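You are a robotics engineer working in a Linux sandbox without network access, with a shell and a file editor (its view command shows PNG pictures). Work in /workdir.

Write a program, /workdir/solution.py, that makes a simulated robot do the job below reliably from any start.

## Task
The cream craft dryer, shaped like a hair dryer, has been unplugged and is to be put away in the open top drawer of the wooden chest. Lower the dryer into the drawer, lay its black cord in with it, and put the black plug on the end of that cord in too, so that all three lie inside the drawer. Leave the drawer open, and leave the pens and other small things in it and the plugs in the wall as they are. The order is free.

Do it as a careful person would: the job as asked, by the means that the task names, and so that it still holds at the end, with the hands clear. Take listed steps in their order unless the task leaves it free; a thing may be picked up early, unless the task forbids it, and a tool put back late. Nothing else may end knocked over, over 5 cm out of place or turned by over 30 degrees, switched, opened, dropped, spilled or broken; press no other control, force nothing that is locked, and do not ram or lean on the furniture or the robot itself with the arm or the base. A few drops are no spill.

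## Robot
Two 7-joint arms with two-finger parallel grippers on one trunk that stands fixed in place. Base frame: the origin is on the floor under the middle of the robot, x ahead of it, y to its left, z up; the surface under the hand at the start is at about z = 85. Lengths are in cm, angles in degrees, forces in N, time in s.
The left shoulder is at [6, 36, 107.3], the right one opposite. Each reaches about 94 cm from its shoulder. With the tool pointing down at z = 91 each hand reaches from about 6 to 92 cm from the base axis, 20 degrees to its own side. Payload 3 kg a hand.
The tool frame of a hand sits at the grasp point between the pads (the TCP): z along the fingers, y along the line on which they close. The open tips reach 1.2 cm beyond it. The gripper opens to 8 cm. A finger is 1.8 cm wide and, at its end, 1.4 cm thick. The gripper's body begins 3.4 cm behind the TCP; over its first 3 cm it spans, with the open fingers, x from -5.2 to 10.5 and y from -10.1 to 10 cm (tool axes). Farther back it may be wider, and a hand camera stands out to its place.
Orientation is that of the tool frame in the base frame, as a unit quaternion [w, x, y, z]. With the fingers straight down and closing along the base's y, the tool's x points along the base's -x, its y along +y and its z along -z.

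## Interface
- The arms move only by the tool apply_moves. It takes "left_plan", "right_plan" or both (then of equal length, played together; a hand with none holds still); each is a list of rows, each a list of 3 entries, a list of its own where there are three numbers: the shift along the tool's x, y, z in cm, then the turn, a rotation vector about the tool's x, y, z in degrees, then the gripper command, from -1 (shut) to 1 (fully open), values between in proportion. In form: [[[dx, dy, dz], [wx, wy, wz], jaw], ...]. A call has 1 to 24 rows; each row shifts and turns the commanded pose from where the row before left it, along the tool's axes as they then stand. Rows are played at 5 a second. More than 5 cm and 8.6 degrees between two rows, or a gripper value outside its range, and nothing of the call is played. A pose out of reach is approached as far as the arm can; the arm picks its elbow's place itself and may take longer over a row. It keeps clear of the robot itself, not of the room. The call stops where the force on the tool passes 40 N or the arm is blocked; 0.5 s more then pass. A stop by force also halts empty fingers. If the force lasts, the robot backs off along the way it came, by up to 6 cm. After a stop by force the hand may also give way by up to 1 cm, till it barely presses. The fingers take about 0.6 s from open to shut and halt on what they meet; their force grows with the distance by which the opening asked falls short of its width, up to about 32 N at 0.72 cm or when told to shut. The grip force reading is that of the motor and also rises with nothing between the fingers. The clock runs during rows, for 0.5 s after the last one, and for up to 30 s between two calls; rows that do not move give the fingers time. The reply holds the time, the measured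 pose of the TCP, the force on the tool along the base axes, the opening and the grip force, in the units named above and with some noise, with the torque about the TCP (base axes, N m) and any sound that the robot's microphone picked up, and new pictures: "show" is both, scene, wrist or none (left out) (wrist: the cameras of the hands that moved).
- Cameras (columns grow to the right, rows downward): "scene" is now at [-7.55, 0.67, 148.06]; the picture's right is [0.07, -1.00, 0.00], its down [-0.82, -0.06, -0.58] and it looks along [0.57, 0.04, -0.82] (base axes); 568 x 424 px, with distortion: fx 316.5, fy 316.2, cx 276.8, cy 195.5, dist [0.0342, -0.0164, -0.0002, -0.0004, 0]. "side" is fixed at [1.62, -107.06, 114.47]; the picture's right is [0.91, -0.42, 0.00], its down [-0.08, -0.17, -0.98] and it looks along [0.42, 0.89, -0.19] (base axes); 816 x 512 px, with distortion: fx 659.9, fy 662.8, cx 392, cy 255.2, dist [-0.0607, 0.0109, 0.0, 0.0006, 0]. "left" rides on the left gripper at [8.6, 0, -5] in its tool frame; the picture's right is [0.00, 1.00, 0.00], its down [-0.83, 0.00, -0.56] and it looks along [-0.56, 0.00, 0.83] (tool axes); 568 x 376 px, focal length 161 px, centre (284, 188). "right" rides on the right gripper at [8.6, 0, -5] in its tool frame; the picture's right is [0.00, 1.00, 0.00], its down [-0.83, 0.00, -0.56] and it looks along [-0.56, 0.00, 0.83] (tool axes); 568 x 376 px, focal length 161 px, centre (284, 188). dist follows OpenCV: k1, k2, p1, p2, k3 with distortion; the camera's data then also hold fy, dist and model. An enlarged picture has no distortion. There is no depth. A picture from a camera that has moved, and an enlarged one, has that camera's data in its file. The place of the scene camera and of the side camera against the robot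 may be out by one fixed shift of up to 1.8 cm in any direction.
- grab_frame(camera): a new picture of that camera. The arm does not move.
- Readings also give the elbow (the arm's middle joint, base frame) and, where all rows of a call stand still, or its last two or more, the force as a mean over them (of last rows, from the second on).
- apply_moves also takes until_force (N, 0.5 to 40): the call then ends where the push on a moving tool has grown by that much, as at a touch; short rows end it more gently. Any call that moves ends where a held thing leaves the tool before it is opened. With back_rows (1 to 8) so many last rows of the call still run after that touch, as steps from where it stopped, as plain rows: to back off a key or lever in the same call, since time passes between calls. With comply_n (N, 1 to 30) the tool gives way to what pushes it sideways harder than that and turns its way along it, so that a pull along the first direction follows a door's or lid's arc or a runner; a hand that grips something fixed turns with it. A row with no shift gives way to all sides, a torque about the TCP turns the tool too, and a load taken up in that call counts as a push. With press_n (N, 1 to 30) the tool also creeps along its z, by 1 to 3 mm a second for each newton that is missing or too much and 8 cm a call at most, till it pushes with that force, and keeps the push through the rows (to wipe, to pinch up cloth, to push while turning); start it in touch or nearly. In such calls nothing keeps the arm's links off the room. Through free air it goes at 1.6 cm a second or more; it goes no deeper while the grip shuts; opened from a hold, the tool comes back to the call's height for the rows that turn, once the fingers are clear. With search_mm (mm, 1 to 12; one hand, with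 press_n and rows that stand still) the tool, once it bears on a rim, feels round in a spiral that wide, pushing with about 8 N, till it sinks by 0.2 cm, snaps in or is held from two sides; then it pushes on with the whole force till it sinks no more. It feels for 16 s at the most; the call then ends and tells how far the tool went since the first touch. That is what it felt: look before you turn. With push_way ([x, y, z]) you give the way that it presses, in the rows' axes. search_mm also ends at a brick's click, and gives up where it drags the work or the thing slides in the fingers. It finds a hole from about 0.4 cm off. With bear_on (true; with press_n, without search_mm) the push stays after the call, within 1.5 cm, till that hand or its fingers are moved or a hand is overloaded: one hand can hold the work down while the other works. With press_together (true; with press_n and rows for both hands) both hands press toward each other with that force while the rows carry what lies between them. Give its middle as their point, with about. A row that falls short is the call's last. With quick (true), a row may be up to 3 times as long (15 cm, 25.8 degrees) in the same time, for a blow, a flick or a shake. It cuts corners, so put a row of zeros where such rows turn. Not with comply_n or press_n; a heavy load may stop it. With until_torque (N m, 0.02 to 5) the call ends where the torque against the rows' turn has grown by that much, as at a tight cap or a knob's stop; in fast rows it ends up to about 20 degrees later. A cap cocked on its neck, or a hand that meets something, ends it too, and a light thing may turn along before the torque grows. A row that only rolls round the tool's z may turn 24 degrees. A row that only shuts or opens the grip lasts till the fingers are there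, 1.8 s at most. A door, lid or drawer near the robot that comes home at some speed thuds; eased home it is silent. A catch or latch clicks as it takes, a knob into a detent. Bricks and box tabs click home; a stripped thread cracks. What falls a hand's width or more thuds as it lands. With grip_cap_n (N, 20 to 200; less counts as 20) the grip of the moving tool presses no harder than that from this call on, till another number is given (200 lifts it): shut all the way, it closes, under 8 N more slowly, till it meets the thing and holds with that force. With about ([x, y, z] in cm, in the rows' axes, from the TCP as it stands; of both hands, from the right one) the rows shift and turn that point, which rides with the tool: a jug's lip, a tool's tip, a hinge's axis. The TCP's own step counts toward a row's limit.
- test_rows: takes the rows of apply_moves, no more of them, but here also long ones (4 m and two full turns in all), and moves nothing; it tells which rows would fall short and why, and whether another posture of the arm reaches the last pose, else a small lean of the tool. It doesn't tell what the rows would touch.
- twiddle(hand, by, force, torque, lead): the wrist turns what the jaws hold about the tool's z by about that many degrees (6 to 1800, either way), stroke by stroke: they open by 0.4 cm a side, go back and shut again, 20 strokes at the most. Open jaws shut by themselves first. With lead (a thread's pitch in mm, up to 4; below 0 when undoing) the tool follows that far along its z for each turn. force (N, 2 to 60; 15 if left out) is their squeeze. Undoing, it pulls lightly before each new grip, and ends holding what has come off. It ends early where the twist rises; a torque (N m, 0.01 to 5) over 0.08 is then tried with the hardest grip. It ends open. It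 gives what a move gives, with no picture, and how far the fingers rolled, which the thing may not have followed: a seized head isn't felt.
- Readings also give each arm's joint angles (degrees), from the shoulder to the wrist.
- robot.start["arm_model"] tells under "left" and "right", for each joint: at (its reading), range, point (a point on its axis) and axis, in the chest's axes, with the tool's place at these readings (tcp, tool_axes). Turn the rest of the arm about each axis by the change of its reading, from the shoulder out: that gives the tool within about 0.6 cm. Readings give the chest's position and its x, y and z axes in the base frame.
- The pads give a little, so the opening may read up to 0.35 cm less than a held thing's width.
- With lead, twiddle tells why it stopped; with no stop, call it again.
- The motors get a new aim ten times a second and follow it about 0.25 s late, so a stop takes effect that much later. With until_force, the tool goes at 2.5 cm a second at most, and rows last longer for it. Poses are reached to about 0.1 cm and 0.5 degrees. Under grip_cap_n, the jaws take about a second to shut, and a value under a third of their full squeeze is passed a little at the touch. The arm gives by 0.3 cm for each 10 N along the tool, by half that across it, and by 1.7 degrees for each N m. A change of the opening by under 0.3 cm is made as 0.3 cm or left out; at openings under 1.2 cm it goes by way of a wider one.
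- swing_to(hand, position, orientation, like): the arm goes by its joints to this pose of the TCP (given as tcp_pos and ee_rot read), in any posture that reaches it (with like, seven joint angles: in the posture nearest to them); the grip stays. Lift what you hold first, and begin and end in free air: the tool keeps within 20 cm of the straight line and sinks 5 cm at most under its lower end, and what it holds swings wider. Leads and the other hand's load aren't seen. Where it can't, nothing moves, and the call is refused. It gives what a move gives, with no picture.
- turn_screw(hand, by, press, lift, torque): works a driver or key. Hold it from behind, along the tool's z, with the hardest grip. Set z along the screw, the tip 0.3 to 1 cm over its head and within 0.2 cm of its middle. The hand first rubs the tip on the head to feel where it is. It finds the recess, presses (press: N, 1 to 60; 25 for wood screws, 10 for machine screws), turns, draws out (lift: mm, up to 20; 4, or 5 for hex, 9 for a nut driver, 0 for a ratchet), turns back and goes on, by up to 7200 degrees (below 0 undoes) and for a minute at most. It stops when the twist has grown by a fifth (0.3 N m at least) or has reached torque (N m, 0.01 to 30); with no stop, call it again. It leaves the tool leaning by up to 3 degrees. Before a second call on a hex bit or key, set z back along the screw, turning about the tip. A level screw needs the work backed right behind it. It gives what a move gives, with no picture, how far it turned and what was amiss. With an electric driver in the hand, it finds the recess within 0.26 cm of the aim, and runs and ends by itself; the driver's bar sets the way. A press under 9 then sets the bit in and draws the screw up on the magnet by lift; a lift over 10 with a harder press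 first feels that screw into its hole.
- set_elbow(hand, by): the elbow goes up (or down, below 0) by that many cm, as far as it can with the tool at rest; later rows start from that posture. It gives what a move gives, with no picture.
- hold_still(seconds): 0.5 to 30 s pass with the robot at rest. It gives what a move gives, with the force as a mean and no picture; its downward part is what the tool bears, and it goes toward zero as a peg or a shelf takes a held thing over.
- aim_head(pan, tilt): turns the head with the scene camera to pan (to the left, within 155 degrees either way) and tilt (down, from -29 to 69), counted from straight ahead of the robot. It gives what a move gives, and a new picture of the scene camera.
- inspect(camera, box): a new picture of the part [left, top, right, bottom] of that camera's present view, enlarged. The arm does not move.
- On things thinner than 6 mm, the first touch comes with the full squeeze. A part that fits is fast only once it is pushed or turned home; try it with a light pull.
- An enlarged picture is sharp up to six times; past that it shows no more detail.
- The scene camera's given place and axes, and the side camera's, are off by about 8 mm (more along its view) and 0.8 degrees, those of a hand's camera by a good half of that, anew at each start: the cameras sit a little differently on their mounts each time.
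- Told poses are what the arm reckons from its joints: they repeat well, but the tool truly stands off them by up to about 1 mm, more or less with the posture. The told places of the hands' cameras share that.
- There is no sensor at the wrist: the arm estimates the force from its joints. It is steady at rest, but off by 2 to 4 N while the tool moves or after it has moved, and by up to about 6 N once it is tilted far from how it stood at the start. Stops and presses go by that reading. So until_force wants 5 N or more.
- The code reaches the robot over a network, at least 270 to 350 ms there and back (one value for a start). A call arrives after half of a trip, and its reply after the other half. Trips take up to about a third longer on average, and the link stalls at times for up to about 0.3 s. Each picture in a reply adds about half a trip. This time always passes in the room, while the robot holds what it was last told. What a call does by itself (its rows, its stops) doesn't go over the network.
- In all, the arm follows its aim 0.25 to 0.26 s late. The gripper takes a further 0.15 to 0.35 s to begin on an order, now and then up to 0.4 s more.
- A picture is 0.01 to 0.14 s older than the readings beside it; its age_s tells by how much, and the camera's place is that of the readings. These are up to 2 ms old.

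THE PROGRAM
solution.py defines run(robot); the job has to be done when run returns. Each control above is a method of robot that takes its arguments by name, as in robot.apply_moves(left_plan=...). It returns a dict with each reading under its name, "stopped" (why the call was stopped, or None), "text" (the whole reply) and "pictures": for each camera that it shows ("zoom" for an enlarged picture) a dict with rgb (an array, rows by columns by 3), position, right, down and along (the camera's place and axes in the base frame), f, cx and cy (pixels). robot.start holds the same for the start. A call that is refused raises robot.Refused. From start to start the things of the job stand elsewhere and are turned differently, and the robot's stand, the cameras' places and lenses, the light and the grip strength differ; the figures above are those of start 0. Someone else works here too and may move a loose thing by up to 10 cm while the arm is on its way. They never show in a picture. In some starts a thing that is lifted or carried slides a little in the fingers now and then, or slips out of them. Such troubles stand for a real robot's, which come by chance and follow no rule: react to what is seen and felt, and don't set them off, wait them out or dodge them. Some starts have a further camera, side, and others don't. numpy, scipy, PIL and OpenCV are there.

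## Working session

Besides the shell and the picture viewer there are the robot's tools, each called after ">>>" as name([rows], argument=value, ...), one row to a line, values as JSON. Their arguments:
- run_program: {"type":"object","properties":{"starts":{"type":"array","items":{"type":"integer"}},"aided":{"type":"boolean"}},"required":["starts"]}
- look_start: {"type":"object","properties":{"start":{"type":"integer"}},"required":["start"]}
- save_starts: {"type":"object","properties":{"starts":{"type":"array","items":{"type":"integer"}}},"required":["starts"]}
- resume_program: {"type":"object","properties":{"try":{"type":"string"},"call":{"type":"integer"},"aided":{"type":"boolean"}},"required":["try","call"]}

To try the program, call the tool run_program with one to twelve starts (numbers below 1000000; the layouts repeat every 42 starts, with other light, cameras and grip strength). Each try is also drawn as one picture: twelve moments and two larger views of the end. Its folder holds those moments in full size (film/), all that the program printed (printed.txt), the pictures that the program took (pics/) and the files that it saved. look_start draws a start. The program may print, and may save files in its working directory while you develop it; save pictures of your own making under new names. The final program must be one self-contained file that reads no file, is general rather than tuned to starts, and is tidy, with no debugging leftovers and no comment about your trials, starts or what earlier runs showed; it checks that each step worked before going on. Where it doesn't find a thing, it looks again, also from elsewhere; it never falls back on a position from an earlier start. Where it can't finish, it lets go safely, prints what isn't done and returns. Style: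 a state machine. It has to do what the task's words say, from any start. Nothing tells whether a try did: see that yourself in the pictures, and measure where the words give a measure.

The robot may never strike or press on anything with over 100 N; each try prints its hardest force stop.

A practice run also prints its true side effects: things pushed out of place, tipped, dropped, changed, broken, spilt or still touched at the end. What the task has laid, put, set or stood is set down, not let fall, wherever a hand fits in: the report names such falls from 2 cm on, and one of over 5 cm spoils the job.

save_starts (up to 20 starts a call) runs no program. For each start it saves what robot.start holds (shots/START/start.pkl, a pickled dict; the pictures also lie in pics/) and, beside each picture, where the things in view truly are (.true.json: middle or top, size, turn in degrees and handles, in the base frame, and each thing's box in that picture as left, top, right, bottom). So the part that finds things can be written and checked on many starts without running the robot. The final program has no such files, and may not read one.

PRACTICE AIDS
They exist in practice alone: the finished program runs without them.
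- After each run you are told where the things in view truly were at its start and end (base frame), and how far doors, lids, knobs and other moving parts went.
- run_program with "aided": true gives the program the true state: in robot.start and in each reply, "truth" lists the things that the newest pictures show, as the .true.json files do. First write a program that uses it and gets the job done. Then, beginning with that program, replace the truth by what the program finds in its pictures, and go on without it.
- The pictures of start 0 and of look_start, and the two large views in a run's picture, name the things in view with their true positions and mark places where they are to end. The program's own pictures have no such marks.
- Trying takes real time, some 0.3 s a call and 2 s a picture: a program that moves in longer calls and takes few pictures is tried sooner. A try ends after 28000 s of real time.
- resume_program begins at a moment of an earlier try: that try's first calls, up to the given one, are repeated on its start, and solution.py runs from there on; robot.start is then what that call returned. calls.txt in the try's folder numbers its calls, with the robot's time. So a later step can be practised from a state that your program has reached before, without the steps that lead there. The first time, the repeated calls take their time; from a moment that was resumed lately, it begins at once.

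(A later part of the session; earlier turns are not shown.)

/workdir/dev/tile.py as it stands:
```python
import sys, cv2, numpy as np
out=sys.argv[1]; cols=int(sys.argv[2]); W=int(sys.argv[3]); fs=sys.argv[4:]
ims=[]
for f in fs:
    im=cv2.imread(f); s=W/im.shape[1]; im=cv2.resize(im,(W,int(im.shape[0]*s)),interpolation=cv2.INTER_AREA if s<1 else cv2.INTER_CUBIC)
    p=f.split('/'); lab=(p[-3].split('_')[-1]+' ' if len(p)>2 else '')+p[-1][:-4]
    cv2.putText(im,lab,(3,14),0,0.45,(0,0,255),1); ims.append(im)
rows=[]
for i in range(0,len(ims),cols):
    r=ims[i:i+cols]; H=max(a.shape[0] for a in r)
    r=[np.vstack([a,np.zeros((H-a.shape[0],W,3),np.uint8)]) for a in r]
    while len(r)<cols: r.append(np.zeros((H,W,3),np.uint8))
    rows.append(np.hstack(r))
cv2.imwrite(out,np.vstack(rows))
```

>>> run_program(starts=[0,13,30,33], aided=true)

```text
start 0: the program ran to its end; ended at 185 s after 85 calls; force stops 0; side effects: fan was pushed out of place; picture: runs/020_start0/film.png
truly, at the start (base frame, cm): craft dryer middle [77.5, -15.1, 90.9], turned 0.0 degrees; top craft chest drawer inside top [49.2, 10.0, 63.6], turned -90.0 degrees; craft dryer cord middle [58.2, -11.3, 84.8]; craft dryer plug middle [56.4, 14.1, 87.1], turned 18.0 degrees; light box power button middle [63.8, -24.5, 87.2], slid to -0.0 (shut 0.0, open 0.2); dryer switch middle [73.8, -17.8, 91.5], slid to 0.0 (shut 0.0, open 1.4); light box middle [77.8, -8.0, 86.1], turned -90.0 degrees; rubber stamp middle [65.0, 50.0, 88.9], turned 0.0 degrees; desk lamp middle [80.9, 40.0, 107.8], turned -90.0 degrees; desk lamp switch middle [88.1, 35.3, 87.2], slid to -0.0 (shut 0.0, open 0.2); eraser middle [51.9, -17.1, 64.1], turned -91.0 degrees; desk fan vanes middle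 [81.1, -59.0, 111.5], turned to 0.0 degrees (shut 0.0, open 180.0); desk fan speed dial middle [78.3, -59.0, 89.7], turned to 0.0 degrees (shut 0.0, open 120.0); desk fan middle [85.3, -59.0, 104.9], turned -90.0 degrees; highlighter middle [61.1, -5.3, 64.4], turned -95.0 degrees
truly, at the end (base frame, cm): craft dryer middle [48.7, -13.4, 67.2], turned -3.0 degrees; top craft chest drawer inside top [49.2, 10.0, 63.6], turned -90.0 degrees; craft dryer cord middle [40.8, 2.8, 65.6]; craft dryer plug middle [40.1, 32.9, 65.4], turned 27.0 degrees; rubber stamp middle [65.0, 50.0, 88.9], turned 0.0 degrees
truly, parts that move: light box power button slides from 0 (shut) to 2 (open) mm: -0 at the start, -0 to -0 on the way, -0 at the end; dryer switch slides from 0 (shut) to 14 (open) mm: 0 at the start, 0 to 0 on the way, 0 at the end; desk lamp switch slides from 0 (shut) to 2 (open) mm: -0 at the start, -0 to -0 on the way, -0 at the end; desk fan vanes turns from 0 (shut) to 180 (open) degrees: 0 at the start, -1.5 to 0 on the way, -1.5 at the end; desk fan speed dial turns from 0 (shut) to 120 (open) degrees: 0 at the start, 0 to 0 on the way, 0 at the end; top craft chest drawer slides from 0 (shut) to 393 (open) mm: 300 at the start, 300 to 300 on the way, 300 at the end; middle craft chest drawer slides from 0 (shut) to 393 (open) mm: 0 at the start, 0 to 0 on the way, 0 at the end
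Done: the dryer, its cord and its plug lie inside the drawer.

start 13: the program ran to its end; ended at 228 s after 134 calls; force stops 3, the hardest at 47 N; side effects: lamp tipped; lamp was pushed out of place; picture: runs/020_start13/film.png
truly, at the start (base frame, cm): craft dryer middle [77.5, -15.1, 90.9], turned 0.0 degrees; top craft chest drawer inside top [49.2, 10.0, 63.6], turned -90.0 degrees; craft dryer cord middle [75.7, 2.3, 87.3]; craft dryer plug middle [87.2, 27.3, 86.9], turned 89.0 degrees; light box power button middle [63.8, -24.5, 87.2], slid to -0.0 (shut 0.0, open 0.2); dryer switch middle [73.8, -17.8, 91.5], slid to 0.0 (shut 0.0, open 1.4); rubber stamp middle [65.0, 50.0, 88.9], turned 0.0 degrees; desk lamp middle [80.9, 40.0, 107.8], turned -90.0 degrees; light box middle [77.8, -8.0, 86.1], turned -90.0 degrees; top craft chest drawer middle [42.5, 10.0, 68.1], slid to 30.0 (shut 0.0, open 39.3); art brush middle [61.3, 18.5, 64.0], turned -89.0 degrees; pencil middle [40.5, 31.2, 63.9], turned -121.0 degrees; eraser middle [60.8, 42.0, 64.1], turned -61.0 degrees
truly, at the end (base frame, cm): craft dryer middle [77.2, -15.1, 90.9], turned -2.0 degrees; top craft chest drawer inside top [49.2, 10.0, 63.6], turned -90.0 degrees; craft dryer cord middle [76.1, 1.7, 87.3]; craft dryer plug middle [89.2, 24.8, 86.9], turned 76.0 degrees; rubber stamp middle [65.0, 50.0, 88.9], turned 0.0 degrees
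truly, parts that move: light box power button slides from 0 (shut) to 2 (open) mm: -0 at the start, -0 to -0 on the way, -0 at the end; dryer switch slides from 0 (shut) to 14 (open) mm: 0 at the start, 0 to 0 on the way, 0 at the end; top craft chest drawer slides from 0 (shut) to 393 (open) mm: 300 at the start, 300 to 300 on the way, 300 at the end; desk lamp switch slides from 0 (shut) to 2 (open) mm: -0 at the start, -0 to -0 on the way, -0 at the end
Not done. Not seen inside the drawer: cord, dryer, plug

start 30: the program ran to its end; ended at 144 s after 62 calls; force stops 1, the hardest at 40 N; side effects: none; picture: runs/020_start30/film.png
truly, at the start (base frame, cm): craft dryer middle [77.5, -15.1, 90.9], turned 0.0 degrees; top craft chest drawer inside top [49.2, 10.0, 63.6], turned -90.0 degrees; craft dryer cord middle [57.5, -1.0, 85.1]; craft dryer plug middle [57.2, 29.4, 87.2], turned -149.0 degrees; light box power button middle [63.8, -24.5, 87.2], slid to -0.0 (shut 0.0, open 0.2); dryer switch middle [73.8, -17.8, 91.5], slid to 0.0 (shut 0.0, open 1.4); light box middle [77.8, -8.0, 86.1], turned -90.0 degrees; desk fan vanes middle [81.1, -59.0, 111.5], turned to 0.0 degrees (shut 0.0, open 180.0); rubber stamp middle [65.0, 50.0, 88.9], turned 0.0 degrees; eraser middle [51.9, -17.1, 64.1], turned -91.0 degrees
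truly, at the end (base frame, cm): craft dryer middle [48.8, -12.8, 67.2], turned 1.0 degrees; top craft chest drawer inside top [49.2, 10.0, 63.6], turned -90.0 degrees; craft dryer cord middle [36.9, 4.1, 64.3]; craft dryer plug middle [39.6, 36.6, 65.8], turned -141.0 degrees; rubber stamp middle [65.0, 50.0, 88.9], turned 0.0 degrees
truly, parts that move: light box power button slides from 0 (shut) to 2 (open) mm: -0 at the start, -0 to -0 on the way, -0 at the end; dryer switch slides from 0 (shut) to 14 (open) mm: 0 at the start, 0 to 0 on the way, 0 at the end; desk fan vanes turns from 0 (shut) to 180 (open) degrees: 0 at the start, 0 to 0 on the way, 0 at the end; top craft chest drawer slides from 0 (shut) to 393 (open) mm: 300 at the start, 299.9 to 300 on the way, 299.9 at the end; desk lamp switch slides from 0 (shut) to 2 (open) mm: -0 at the start, -0 to -0 on the way, -0 at the end; middle craft chest drawer slides from 0 (shut) to 393 (open) mm: 0 at the start, 0 to 0 on the way, 0 at the end
Done: the dryer, its cord and its plug lie inside the drawer.

start 33: the program ran to its end; ended at 113 s after 46 calls; force stops 0; side effects: none; picture: runs/020_start33/film.png
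truly, at the start (base frame, cm): craft dryer middle [77.5, -15.1, 90.9], turned 0.0 degrees; top craft chest drawer inside top [49.2, 10.0, 63.6], turned -90.0 degrees; craft dryer cord middle [57.7, -18.4, 84.6]; craft dryer plug middle [57.8, 0.6, 87.1], turned 26.0 degrees; light box power button middle [63.8, -24.5, 87.2], slid to -0.0 (shut 0.0, open 0.2); dryer switch middle [73.8, -17.8, 91.5], slid to 0.0 (shut 0.0, open 1.4); light box middle [77.8, -8.0, 86.1], turned -90.0 degrees; top craft chest drawer middle [42.5, 10.0, 68.1], slid to 30.0 (shut 0.0, open 39.3); desk fan vanes middle [81.1, -59.0, 111.5], turned to 0.0 degrees (shut 0.0, open 180.0); rubber stamp middle [65.0, 50.0, 88.9], turned 0.0 degrees; desk fan speed dial middle [78.3, -59.0, 89.7], turned to 0.0 degrees (shut 0.0, open 120.0); eraser middle [51.9, -17.1, 64.1], turned -91.0 degrees; pencil middle [40.5, 31.2, 63.9], turned -121.0 degrees; desk fan middle [85.3, -59.0, 104.9], turned -90.0 degrees; marker pen middle [50.4, 4.4, 64.5], turned -88.0 degrees
truly, at the end (base frame, cm): craft dryer middle [49.1, -12.9, 67.2], turned -2.0 degrees; top craft chest drawer inside top [49.2, 10.0, 63.6], turned -90.0 degrees; craft dryer cord middle [42.0, 4.3, 64.4]; craft dryer plug middle [39.8, 32.5, 65.8], turned 60.0 degrees; rubber stamp middle [65.0, 50.0, 88.9], turned 0.0 degrees
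truly, parts that move: light box power button slides from 0 (shut) to 2 (open) mm: -0 at the start, -0 to -0 on the way, -0 at the end; dryer switch slides from 0 (shut) to 14 (open) mm: 0 at the start, 0 to 0 on the way, -0 at the end; top craft chest drawer slides from 0 (shut) to 393 (open) mm: 300 at the start, 300 to 300 on the way, 300 at the end; desk fan vanes turns from 0 (shut) to 180 (open) degrees: 0 at the start, 0 to 0 on the way, 0 at the end; desk fan speed dial turns from 0 (shut) to 120 (open) degrees: 0 at the start, 0 to 0 on the way, 0 at the end; desk lamp switch slides from 0 (shut) to 2 (open) mm: -0 at the start, -0 to -0 on the way, -0 at the end; middle craft chest drawer slides from 0 (shut) to 393 (open) mm: 0 at the start, 0 to 0 on the way, 0 at the end
Done: the dryer, its cord and its plug lie inside the drawer.
```

```bash
cd /workdir; cat > dev/logs.sh <<'EOF'
#!/bin/bash
cd /workdir; for d in runs/$1_start*; do echo "== $d"; cat $d/log.txt; grep -v '^Done' $d/printed.txt; done
EOF
chmod +x dev/logs.sh; dev/logs.sh 020
```

```text
== runs/020_start0
  plug (1.0 4.1 2.3|-70 0 0) off [ 0.  -0.   0.1] w 3.57 
  STOP 68 125.8 stopped in row 7 (right hand): the force on the tool changed ('r', [22.0, -19.9, 6.5], [0.1, 1.5, 1.4], 8.02)
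  dryer (22.1 -19.9 6.1|-10 14 -4) off [ 0.1  0.  -0.1] w 7.18 
  release left (-16.0 27.7 -19.0|-70 -12 0) 3.57 gate -16
  release right (-5.9 -18.3 -17.1|0 6 -1) 7.18 gate -10
SURVEY@14 TAKE_PLUG@31 TAKE_DRYER@39 TAKE_DRYER@45 TAKE_DRYER@54 TAKE_DRYER@70 CARRY@71 LOWER@72 SET_DOWN@78 CHECK@85 t=185
chest err [ 0.4 -0. ] dryer z67.2 t0; cordtop 68.1;  plug z65.4 t67; MOVED pencil1 2.1 -5; ok
== runs/020_start13
  STOP 24 45.4 stopped in row 4 (left hand): the force on the tool passed i ('l', [36.0, 31.4, 6.3], [-0.3, -0.1, 0.0], 7.99)
  STOP 27 50.1 stopped in row 3 (left hand): the force on the tool passed i ('l', [32.7, 30.1, 7.2], [2.1, -1.1, 1.9], 7.99)
  STOP 31 57.2 stopped in row 3 (left hand): the arm was blocked (hand on s ('l', [32.7, 30.1, 10.6], [-2.1, -1.8, -0.2], 6.6)
  STOP 57 107.6 stopped in row 1 (left hand): the force on the tool changed  ('l', [36.2, 32.7, 7.2], [0.0, 0.9, -0.5], 6.6)
  plug (38.9 34.7 4.3|-165 40 25) off [ 6.7 18.1  2.4] w 6.6 MISSED
  STOP 80 143.2 stopped in row 3 (left hand): the force on the tool passed i ('l', [31.0, 13.5, 13.1], [-0.9, 2.2, 1.5], 6.6)
  plug (41.9 -22.7 4.2|-116 35 -15) off [  7.6 -37.    2.3] w 6.6 MISSED
  plug (42.1 -23.0 4.2|-117 35 -15) off [  7.9 -37.2   2.3] w 6.6 MISSED
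  plug (41.7 -23.2 3.9|-133 30 -15) off [  7.5 -37.4   2. ] w 6.6 MISSED
SURVEY@13 TAKE_PLUG@38 TAKE_PLUG@59 TAKE_PLUG@71 TAKE_PLUG@90 TAKE_PLUG@97 TAKE_PLUG@109 TAKE_PLUG@121 TAKE_PLUG@133 GIVE_UP@134 t=228
chest err [-0.   0.6] dryer z90.9 t0; cordtop 89.2;  plug z86.9 t31; OUTSIDE plug dryer cord
Not done. Not seen inside the drawer: cord, dryer, plug
== runs/020_start30
  plug (3.2 19.8 1.9|-89 0 15) off [ 0.2 -0.1 -0.4] w 4.57 
  STOP 35 67.6 stopped in row 6 (right hand): the force on the tool changed ('r', [22.3, -19.7, 6.5], [0.7, 2.0, 0.1], 7.99)
  dryer (22.4 -19.6 6.1|-1 14 0) off [ 0.1  0.1 -0.1] w 7.18 
  STOP 37 72.7 stopped in row 9 (right hand): the held thing left the tool; ('r', [16.6, -18.7, 10.9], [-1.5, 2.0, 11.6], 0.0)
  STOP 45 87.3 stopped in row 7 (right hand): the force on the tool changed ('r', [18.5, -18.8, 6.6], [0.4, 1.1, 2.0], 7.99)
  dryer (18.4 -18.7 6.3|-0 14 0) off [0.  0.1 0.1] w 7.18 
  release left (-15.6 26.8 -18.8|-89 -12 -0) 4.28 gate -16
  STOP 52 124.5 stopped in row 1 (left hand): the force on the tool passed i ('l', [-15.5, 26.7, -18.5], [-0.3, 0.3, 5.1], 7.97)
  release right (-5.8 -17.3 -16.9|-0 6 -0) 7.18 gate -10
SURVEY@13 TAKE_PLUG@27 TAKE_DRYER@39 TAKE_DRYER@47 CARRY@48 LOWER@49 SET_DOWN@55 CHECK@62 t=144
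chest err [ 0.2 -0.5] dryer z67.2 t0; cordtop 66.1;  plug z65.8 t97; MOVED pencil1 0.9 -7; ok
== runs/020_start33
  STOP 21 37.3 stopped in row 5 (left hand): the force on the tool changed  ('l', [2.7, -9.5, 3.3], [-1.7, 2.0, 2.8], 6.59)
  plug (2.7 -9.5 2.2|-64 0 0) off [ 0.1 -0.2  0.1] w 3.56 
  dryer (22.2 -20.1 6.3|-0 14 0) off [ 0.  -0.   0.1] w 7.18 
  release left (-15.8 27.6 -18.0|-64 -12 0) 3.56 gate -16
  release right (-5.7 -18.3 -15.5|-0 6 -0) 7.13 gate -10
SURVEY@13 TAKE_PLUG@24 TAKE_DRYER@31 CARRY@32 LOWER@33 SET_DOWN@39 CHECK@46 t=112
chest err [0.3 0.1] dryer z67.2 t0; cordtop 66.1;  plug z65.8 t45; MOVED pencil1 4.8 2; ok
```

```bash
cd /workdir; ls runs/020_start13/pics | grep png | head -24 | tr '\n' ' '; echo; ls runs/020_start0/pics | grep png | tr '\n' ' '; sed -n 28,72p runs/020_start0/calls.txt | cut -c1-110 | awk 'NR%1==0' | head -5
python3 dev/tile.py dev/t.png 6 290 $(ls runs/020_start13/pics/*.png | sed -n 11,22p) $(ls runs/020_start0/pics/*.png | sed -n 19,42p)
```

```text
000_left.png 000_right.png 000_scene.png 000_side.png 002_scene.png 004_left.png 005_right.png 008_left.png 009_right.png 012_left.png 013_right.png 016_zoom.png 019_left.png 020_zoom.png 022_left.png 023_zoom.png 027_left.png 028_zoom.png 031_left.png 032_zoom.png 034_left.png 035_zoom.png 037_zoom.png 040_left.png 
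000_left.png 000_right.png 000_scene.png 000_side.png 002_scene.png 004_left.png 005_right.png 008_left.png 009_right.png 011_left.png 012_right.png 015_zoom.png 016_zoom.png 019_left.png 020_zoom.png 022_left.png 023_zoom.png 026_left.png 027_zoom.png 029_left.png 030_zoom.png 038_right.png 042_right.png 045_right.png 048_right.png 052_right.png 055_right.png 058_right.png 060_scene.png 062_right.png 066_right.png 068_right.png 071_scene.png 074_right.png 077_right.png 079_right.png 082_right.png 099_left.png 100_right.png 103_left.png 104_right.png 28 47.5 s apply_moves
29 49.1 s apply_moves
30 51.1 s apply_moves
31 52.3 s apply_moves
32 52.6 s grab_frame
```

View /workdir/dev/t.png

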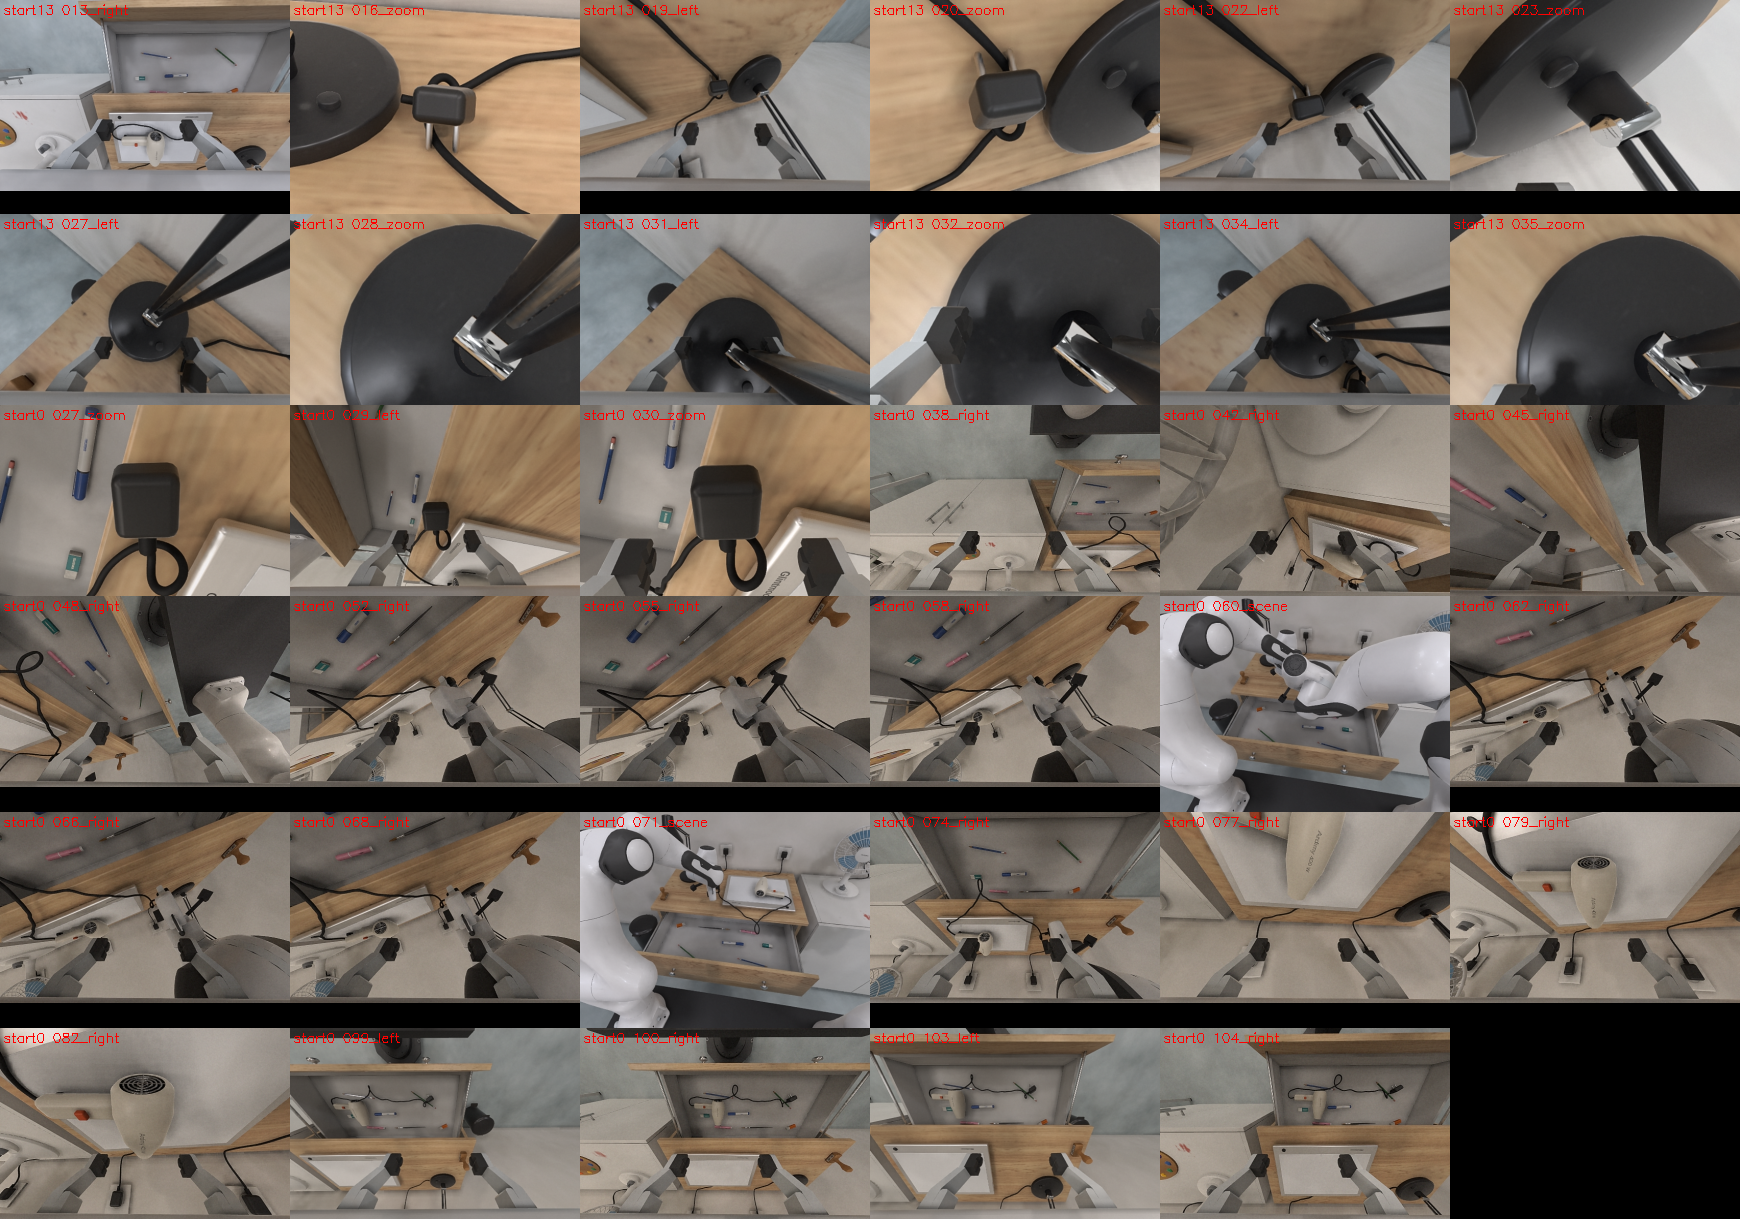

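```bash
cd /workdir/dev; ls; wc -l p1.py p2.py p3.py p4.py dbg.py; cat p1.py p2.py
```

```text
A.png
B.png
C.png
b2.py
base.py
c1.py
calib.py
col.py
d1.py
dbg.py
geo.py
h1.py
head.py
logs.sh
m0.png
m1.png
m2.png
mk.sh
mont.py
n1.py
ortho.py
p1.py
p2.py
p3.py
p4.py
pads.py
pads2.py
proto.py
proto2.py
show.py
sum.sh
t.png
t0.py
t1.py
t2.py
t3.py
t4.py
t5.py
t6.py
tab.py
tile.py
u.png
v1.py
y1.py
y2.py
y3.py
  206 p1.py
  151 p2.py
  196 p3.py
  398 p4.py
   60 dbg.py
 1011 total
"""Put the craft dryer, its cord and its plug away in the open top drawer of the chest.

The left hand takes the plug and the right hand the dryer. They draw the cord out between
them, lower all three into the drawer together and set them down by touch, clear of the pens.
Things are found by fitting their outlines to the pictures. Lengths are in cm, angles in degrees.
"""
from collections import Counter
from enum import Enum, auto
from itertools import product

import cv2
import numpy as np
from scipy.optimize import minimize
from scipy.spatial.transform import Rotation

# ---------------------------------------------------------------- geometry

UP = np.array([0.0, 0.0, 1.0])


def unit(vector):
    return vector / np.linalg.norm(vector)


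def turn(x=0.0, y=0.0, z=0.0):
    """Rotation matrix of a rotation vector."""
    return cv2.Rodrigues(np.radians([x, y, z]))[0]


def heading(vector):
    return np.degrees(np.arctan2(vector[1], vector[0]))


def box(xs, ys, zs):
    return np.array(list(product(xs, ys, zs)), float)


def rings(axis, centre, profile, sides=16):
    """Points on a body of revolution; profile lists (place along the axis, radius)."""
    angles = np.linspace(0, 2 * np.pi, sides, endpoint=False)
    points = [(at, r * np.cos(a), r * np.sin(a)) for at, r in profile for a in angles]
    return np.roll(points, axis, axis=1) + centre


def rounded_box(half, radius):
    bulge = np.array([unit(np.array(p)) for p in product((0, 1.0), repeat=3) if any(p)])
    corner = np.array(half) - radius + radius * bulge
    return np.vstack([corner * signs for signs in product((-1, 1), repeat=3)])


class Frame:
    """Place and axes of a thing in the base frame."""

    def __init__(self, origin, axes):
        self.origin, self.axes = np.array(origin, float), axes

    def out(self, points):
        return np.asarray(points, float) @ self.axes.T + self.origin

    def into(self, points):
        return (np.asarray(points, float) - self.origin) @ self.axes

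    def moved(self, step):
        """This frame shifted by step[:3] and turned about its origin by step[3:]."""
        return Frame(self.origin + step[:3], turn(*step[3:]) @ self.axes)


# ---------------------------------------------------------------- shapes, as lists of convex parts

# Chest: origin at the middle of the top's front edge, x into the chest, y to the left.
TOP_HEIGHT = 85.0
TOP_DEPTH, TOP_HALF_WIDTH, TOP_THICKNESS = 48.0, 45.0, 2.5
FLOOR, RIM, RAIL = -21.4, -12.4, -6.5
DRAWER_HALF_WIDTH, DRAWER_LENGTH, FRONT_THICKNESS = 39.3, 40.4, 2.7
TOP = [box((0, TOP_DEPTH), (-TOP_HALF_WIDTH, TOP_HALF_WIDTH), (-TOP_THICKNESS, 0))]
FRONT_EDGE = box((-FRONT_THICKNESS, -0.9), (-43.8, 43.8), (RAIL, -TOP_THICKNESS))

# Dryer: origin at the thickest part of the barrel, x towards the nozzle, the handle along -y.
BARREL_RADIUS = 3.7
DRYER = [rings(0, (0, 0, 0), [(-7.2, 2.6), (-6.3, 3.2), (-3.5, 3.7), (0, 3.6), (7.8, 2.0)]),
         rounded_box((1.7, 6.0, 1.4), 0.9) + (-3.4, -8.0, -1.2)]
GRILLE = rings(0, (0, 0, 0), [(-7.2, 2.4)])

# Plug: origin at the middle of the block, the cord's sleeve along -y, the pins along -z.
PLUG = [rounded_box((1.8, 2.0, 1.2), 0.5), rings(1, (0, 0, 0), [(-2.0, 0.55), (-3.6, 0.55)], 8)]

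# Lamp: origin under the middle of the foot, the shade towards -x.
LAMP = [rings(2, (0, 0, 0), [(0, 8.5), (2, 8.5)]),
        rings(2, (0, 0, 0), [(0, 7.0), (11, 2.0)]) @ turn(y=15).T + (-22, 0, 33.5)]

# Gripper, in the tool frame.
PADS = np.array([[0, -4.55, 0.2], [0, 4.55, 0.2]])
PALM = box((-3.2, 2.7), (-10, 10), (-8, -3.4))


def finger(side, opening):
    inner = opening / 2 - 0.3
    return np.vstack([box((-1.2, 1.2), side * np.array([inner, inner + 2.0]), (-1.2, 1.5)),
                      box((-1.2, 1.5), side * np.array([inner + 1.0, inner + 3.3]), (-3.4,))])


# ---------------------------------------------------------------- pictures

def ramp(value, width):
    return np.clip(value / width, -1, 1).astype(np.float32)


def disc(radius):
    size = 2 * int(round(radius)) + 1
    return cv2.getStructuringElement(cv2.MORPH_ELLIPSE, (size, size))


class View:
    """A picture with its pinhole camera. Colour maps run from -1 (no) over 0 (hidden) to 1 (yes).

    tone is the camera's (white level, colour cast); without one it is guessed from the picture.
    """

    def __init__(self, picture, shift=0.0, hidden=(), tone=None):
        lens = np.array([[picture["f"], 0, picture["cx"] - 0.5],
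                         [0, picture.get("fy", picture["f"]), picture["cy"] - 0.5], [0, 0, 1]])
        rgb = picture["rgb"]
        if picture.get("dist") is not None:
            rgb = cv2.undistort(rgb, lens, np.array(picture["dist"], float))
        self.focal, self.shape = picture["f"], rgb.shape[:2]
        self.eye = np.array(picture["position"]) + shift
        self.matrix = lens @ np.array([picture["right"], picture["down"], picture["along"]])
        self.seen = (1 - self.outline(hidden)) * (rgb.max(axis=2) > 0)
        self.rgb = cv2.GaussianBlur(rgb.astype(np.float32) + 1, (0, 0), 0.7)
        self.bright = self.rgb.max(axis=2)
        smooth = cv2.GaussianBlur(self.rgb, (0, 0), 0.9)
        self.warmth = np.log(smooth[..., 0] / smooth[..., 2])
        self.white, self.cast = tone or (np.percentile(self.bright, 80), np.median(self.warmth))

    def balance(self, grey_points):
        """Take the colour cast from points on a grey surface; returns the camera's tone."""
        self.cast = np.median(self.sample(self.warmth, grey_points)[self.sample(self.seen, grey_points) > 0])
        return self.white, self.cast

    def depth(self, points):
        return (points - self.eye) @ self.matrix[2]

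    def project(self, points):
        scaled = (points - self.eye) @ self.matrix.T
        return scaled[..., :2] / np.maximum(scaled[..., 2:], 0.3)

    def ray(self, pixel):
        return unit(np.linalg.solve(self.matrix, [*pixel, 1.0]))

    def outline(self, parts):
        mask = np.zeros(self.shape, np.uint8)
        for part in parts:
            pixels = np.clip(self.project(part), -4000, 4000)
            cv2.fillConvexPoly(mask, cv2.convexHull((pixels * 16).astype(np.int32)), 1, shift=4)
        return mask

    def sample(self, colour_map, points):
        pixels = self.project(points).astype(np.float32)
        return cv2.remap(colour_map, pixels[..., 0], pixels[..., 1], cv2.INTER_LINEAR)

    def light(self):
        """Brightness, raised on warm colours so that shaded wood stands out from black plastic."""
        return (self.bright * (1 + np.clip(self.warmth - self.cast, 0, 0.5))).astype(np.float32)

    def wood(self):
        return ramp(self.warmth - self.cast - 0.22, 0.08) * self.seen

    def black(self):
        return ramp(0.45 - self.bright / self.white, 0.08) * self.seen

    def cream(self):
        tint = self.warmth - self.cast
        tinted = np.minimum(ramp(tint - 0.045, 0.025), ramp(0.24 - tint, 0.04))
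        return tinted * (self.bright > 0.45 * self.white) * self.seen


def cover(view, colour_map, parts):
    """Sum of a colour map over the outline of some parts, and the area of that outline."""
    mask = view.outline(parts)
    area = cv2.countNonZero(mask)
    return cv2.mean(colour_map, mask)[0] * area, area


def climb(score, count, tries):
    """Local maximum of a score of count numbers that start at 0, as (value, numbers)."""
    options = {"initial_simplex": np.eye(count + 1, count, -1), "maxfev": tries, "xatol": 0.02, "fatol": np.inf}
    found = minimize(lambda x: -score(x), np.zeros(count), method="Nelder-Mead", options=options)
    return -found.fun, found.x


def pad_correction(pictures, tool):
    """True minus told place of a hand's camera, in tool axes, from where it shows the open pads."""
    view = View(dict(pictures[-1], rgb=np.max([p["rgb"] for p in pictures], axis=0)))
    solid = cv2.morphologyEx((view.black() > 0).astype(np.uint8), cv2.MORPH_OPEN, disc(4))
    _, _, stats, centres = cv2.connectedComponentsWithStats(solid)
    centres = centres[(stats[:, 4] > 600) & (stats[:, 4] < 1800)]
    if len(centres) < 2:
        return np.zeros(3)
    across, aims = [], []
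    for pad in tool.out(PADS):
        ray = view.ray(centres[np.linalg.norm(centres - view.project(pad), axis=1).argmin()])
        across.append(np.eye(3) - np.outer(ray, ray))
        aims.append(across[-1] @ pad)
    eye = np.linalg.lstsq(sum(across), sum(aims), rcond=None)[0]
    correction = (eye - view.eye) @ tool.axes
    return correction if np.linalg.norm(correction) < 2.5 else np.zeros(3)


# ---------------------------------------------------------------- finding things

def grid(xs, ys, z, step):
    x, y = np.meshgrid(np.arange(*xs, step), np.arange(*ys, step), indexing="ij")
    return np.dstack([x, y, np.full(x.shape, float(z))])


def peak(scores, points):
    index = np.unravel_index(scores.argmax(), scores.shape)
    return scores[index], points[index]


def disc_mean(image, radius):
    kernel = disc(radius).astype(np.float32)
    return cv2.filter2D(image, -1, kernel / kernel.sum())


def settle(evidence, parts, starts, free, penalty=lambda frame: 0.0):
    """Fit a shape to (view, colour map) pairs from several starting frames.

    free gives the first step in x, y, z and the three turns; 0 holds that one fixed.
    Returns the best frame and how well the colour fills its outline, from -1 to 1.
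    """
    free = np.array(free, float)
    scales = [(view.depth(starts[0].origin) / view.focal) ** 2 for view, _ in evidence]

    def covers(frame):
        placed = [frame.out(part) for part in parts]
        return np.dot(scales, [cover(view, colours, placed) for view, colours in evidence])

    def improve(frame, size, tries):
        basis = np.diag(free * size)[free > 0]

        def score(x):
            moved = frame.moved(x @ basis)
            return covers(moved)[0] / len(evidence) - penalty(moved)

        value, x = climb(score, len(basis), tries)
        return value, frame.moved(x @ basis)

    for keep, size, tries in ((8, 1.0, 70), (3, 0.6, 200), (1, 0.3, 300)):
        ranked = sorted((improve(frame, size, tries) for frame in starts), key=lambda pair: -pair[0])
        starts = [frame for _, frame in ranked[:keep]]
    total, area = covers(starts[0])
    return starts[0], total / max(area, 1e-6)


def find_chest(view):
    """The chest's top, as the slab that covers most wood."""
    points = grid((20, 140), (-110, 110), TOP_HEIGHT, 1.0)
    wood = view.wood()
    share = cv2.blur(view.sample(wood, points), (int(2 * TOP_HALF_WIDTH), int(TOP_DEPTH)))
    middle = peak(share, points)[1]
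    starts = [Frame(middle - turn(z=yaw)[:, 0] * TOP_DEPTH / 2, turn(z=yaw)) for yaw in (-15, 0, 15)]
    chest, fill = settle([(view, wood)], TOP, starts, (3, 3, 0, 0, 0, 5))
    return chest if fill > 0.1 else None


def refine_chest(views, chest):
    """The chest's frame and how far the drawer stands out, from views over the drawer."""
    evidence = [(view, view.wood()) for view in views]

    def score(frame, opening):
        parts = [frame.out(part) for part in TOP + [FRONT_EDGE - (opening, 0, 0)]]
        return sum(cover(view, wood, parts)[0] for view, wood in evidence)

    opening = max(np.arange(12.0, 42.0), key=lambda guess: score(chest, guess))
    for size in (1.5, 0.5):
        basis = np.eye(6)[[0, 1, 5]] * size
        x = climb(lambda x: score(chest.moved(x[:3] @ basis), opening + x[3] * size), 4, 200)[1]
        chest, opening = chest.moved(x[:3] @ basis), opening + x[3] * size
    return chest, opening


def find_lamp(view, chest):
    points = chest.out(grid((0, TOP_DEPTH), (-TOP_HALF_WIDTH, TOP_HALF_WIDTH), 1, 0.5))
    black = view.black()
    strength, foot = peak(disc_mean(view.sample(black, points), 14), points)
    if strength < 0.5:
        return None
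    starts = [Frame(foot - UP, turn(z=yaw)) for yaw in range(0, 360, 30)]
    return settle([(view, black)], LAMP, starts, (1, 1, 0, 0, 0, 10))[0]


def find_dryer(view, points, near):
    """The dryer with its barrel about at one of the given points; near views also give its tilt."""
    cream = view.cream()
    strength, spot = peak(disc_mean(view.sample(cream, points), 6), points)
    if strength < 0.5:
        return None
    starts = [Frame(spot, turn(z=yaw)) for yaw in range(0, 360, 30)]
    dryer, fill = settle([(view, cream)], DRYER, starts, (2, 2, 0, 0, 0, 12))
    if near:
        cream = cream * (1 - view.outline([dryer.out(GRILLE)]))

        def penalty(frame):
            return 150 * (1 - frame.axes[2, 2]) + 0.2 * (frame.origin[2] - spot[2]) ** 2

        dryer, fill = settle([(view, cream)], DRYER, [dryer], (1, 1, 1, 5, 5, 5), penalty)
    return dryer if fill > 0.55 else None


def darker(light, radius):
    """Colour map of dark things too small to hold a disc of this radius in pixels."""
    ground = cv2.morphologyEx(light, cv2.MORPH_CLOSE, disc(radius))
    return ramp(0.58 - light / np.maximum(ground, 1), 0.08)


def plug_spots(view, points, others, expected):
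    """Places among the given points that look like a black block on a lighter ground, best first."""
    free = view.sample((view.seen * (1 - view.outline(others))).astype(np.float32), points)
    score = disc_mean(darker(view.sample(view.light(), points), 7) * free, 3)
    if expected is not None:
        score -= 0.02 * np.linalg.norm((points - expected)[..., :2], axis=2)
    for _ in range(3):
        strength, spot = peak(score, points)
        if strength > 0.4:
            yield spot
        score[np.linalg.norm(points - spot, axis=2) < 5] = 0


def fit_plug(views, spot):
    """The plug near a spot. It mostly rests with its x axis level, else with that axis upright."""
    def penalty(frame):
        rise = frame.axes[2, 0] ** 2
        return 3 * rise * (1 - rise) + 0.1 * rise + 0.5 * max(abs(frame.origin[2] - spot[2] - 0.5) - 1.7, 0) ** 2

    evidence = []
    for view in views:
        black = darker(view.light(), 3 * view.focal / view.depth(spot)) * view.seen
        evidence.append((view, np.minimum(black, 3 * black)))
    rests = (turn(x=10), turn(x=60), turn(y=90))
    starts = [Frame(spot, turn(z=yaw) @ rest) for yaw in range(0, 360, 30) for rest in rests]
    plug, fill = settle(evidence, PLUG, starts, (0.6, 0.6, 0.6, 15, 15, 15), penalty)
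    return plug if fill > 0.6 and abs(plug.origin[2] - spot[2]) < 4.5 else None


def floor_room(views, chest, opening):
    """Points of the drawer's floor, in the chest's frame, and how far each is from a small thing."""
    points = grid((0.5 - opening, 4), (-DRAWER_HALF_WIDTH, DRAWER_HALF_WIDTH), FLOOR + 0.6, 0.5)
    placed = chest.out(points)
    votes = np.zeros(points.shape[:2])
    for view in views:
        colour = view.sample(view.rgb, placed)
        ratio = colour / np.maximum(cv2.medianBlur(np.clip(colour, 0, 255).astype(np.uint8), 15), 1)
        odd = (np.ptp(ratio, axis=2) > 0.1) | (ratio.min(axis=2) > 1.1)
        free = view.seen * (view.wood() < 0)
        votes += cv2.dilate((odd * (view.sample(free, placed) > 0)).astype(np.uint8), disc(1))
    return points, 0.5 * cv2.distanceTransform((votes < 2).astype(np.uint8), cv2.DIST_L2, 5) + 0.3
```

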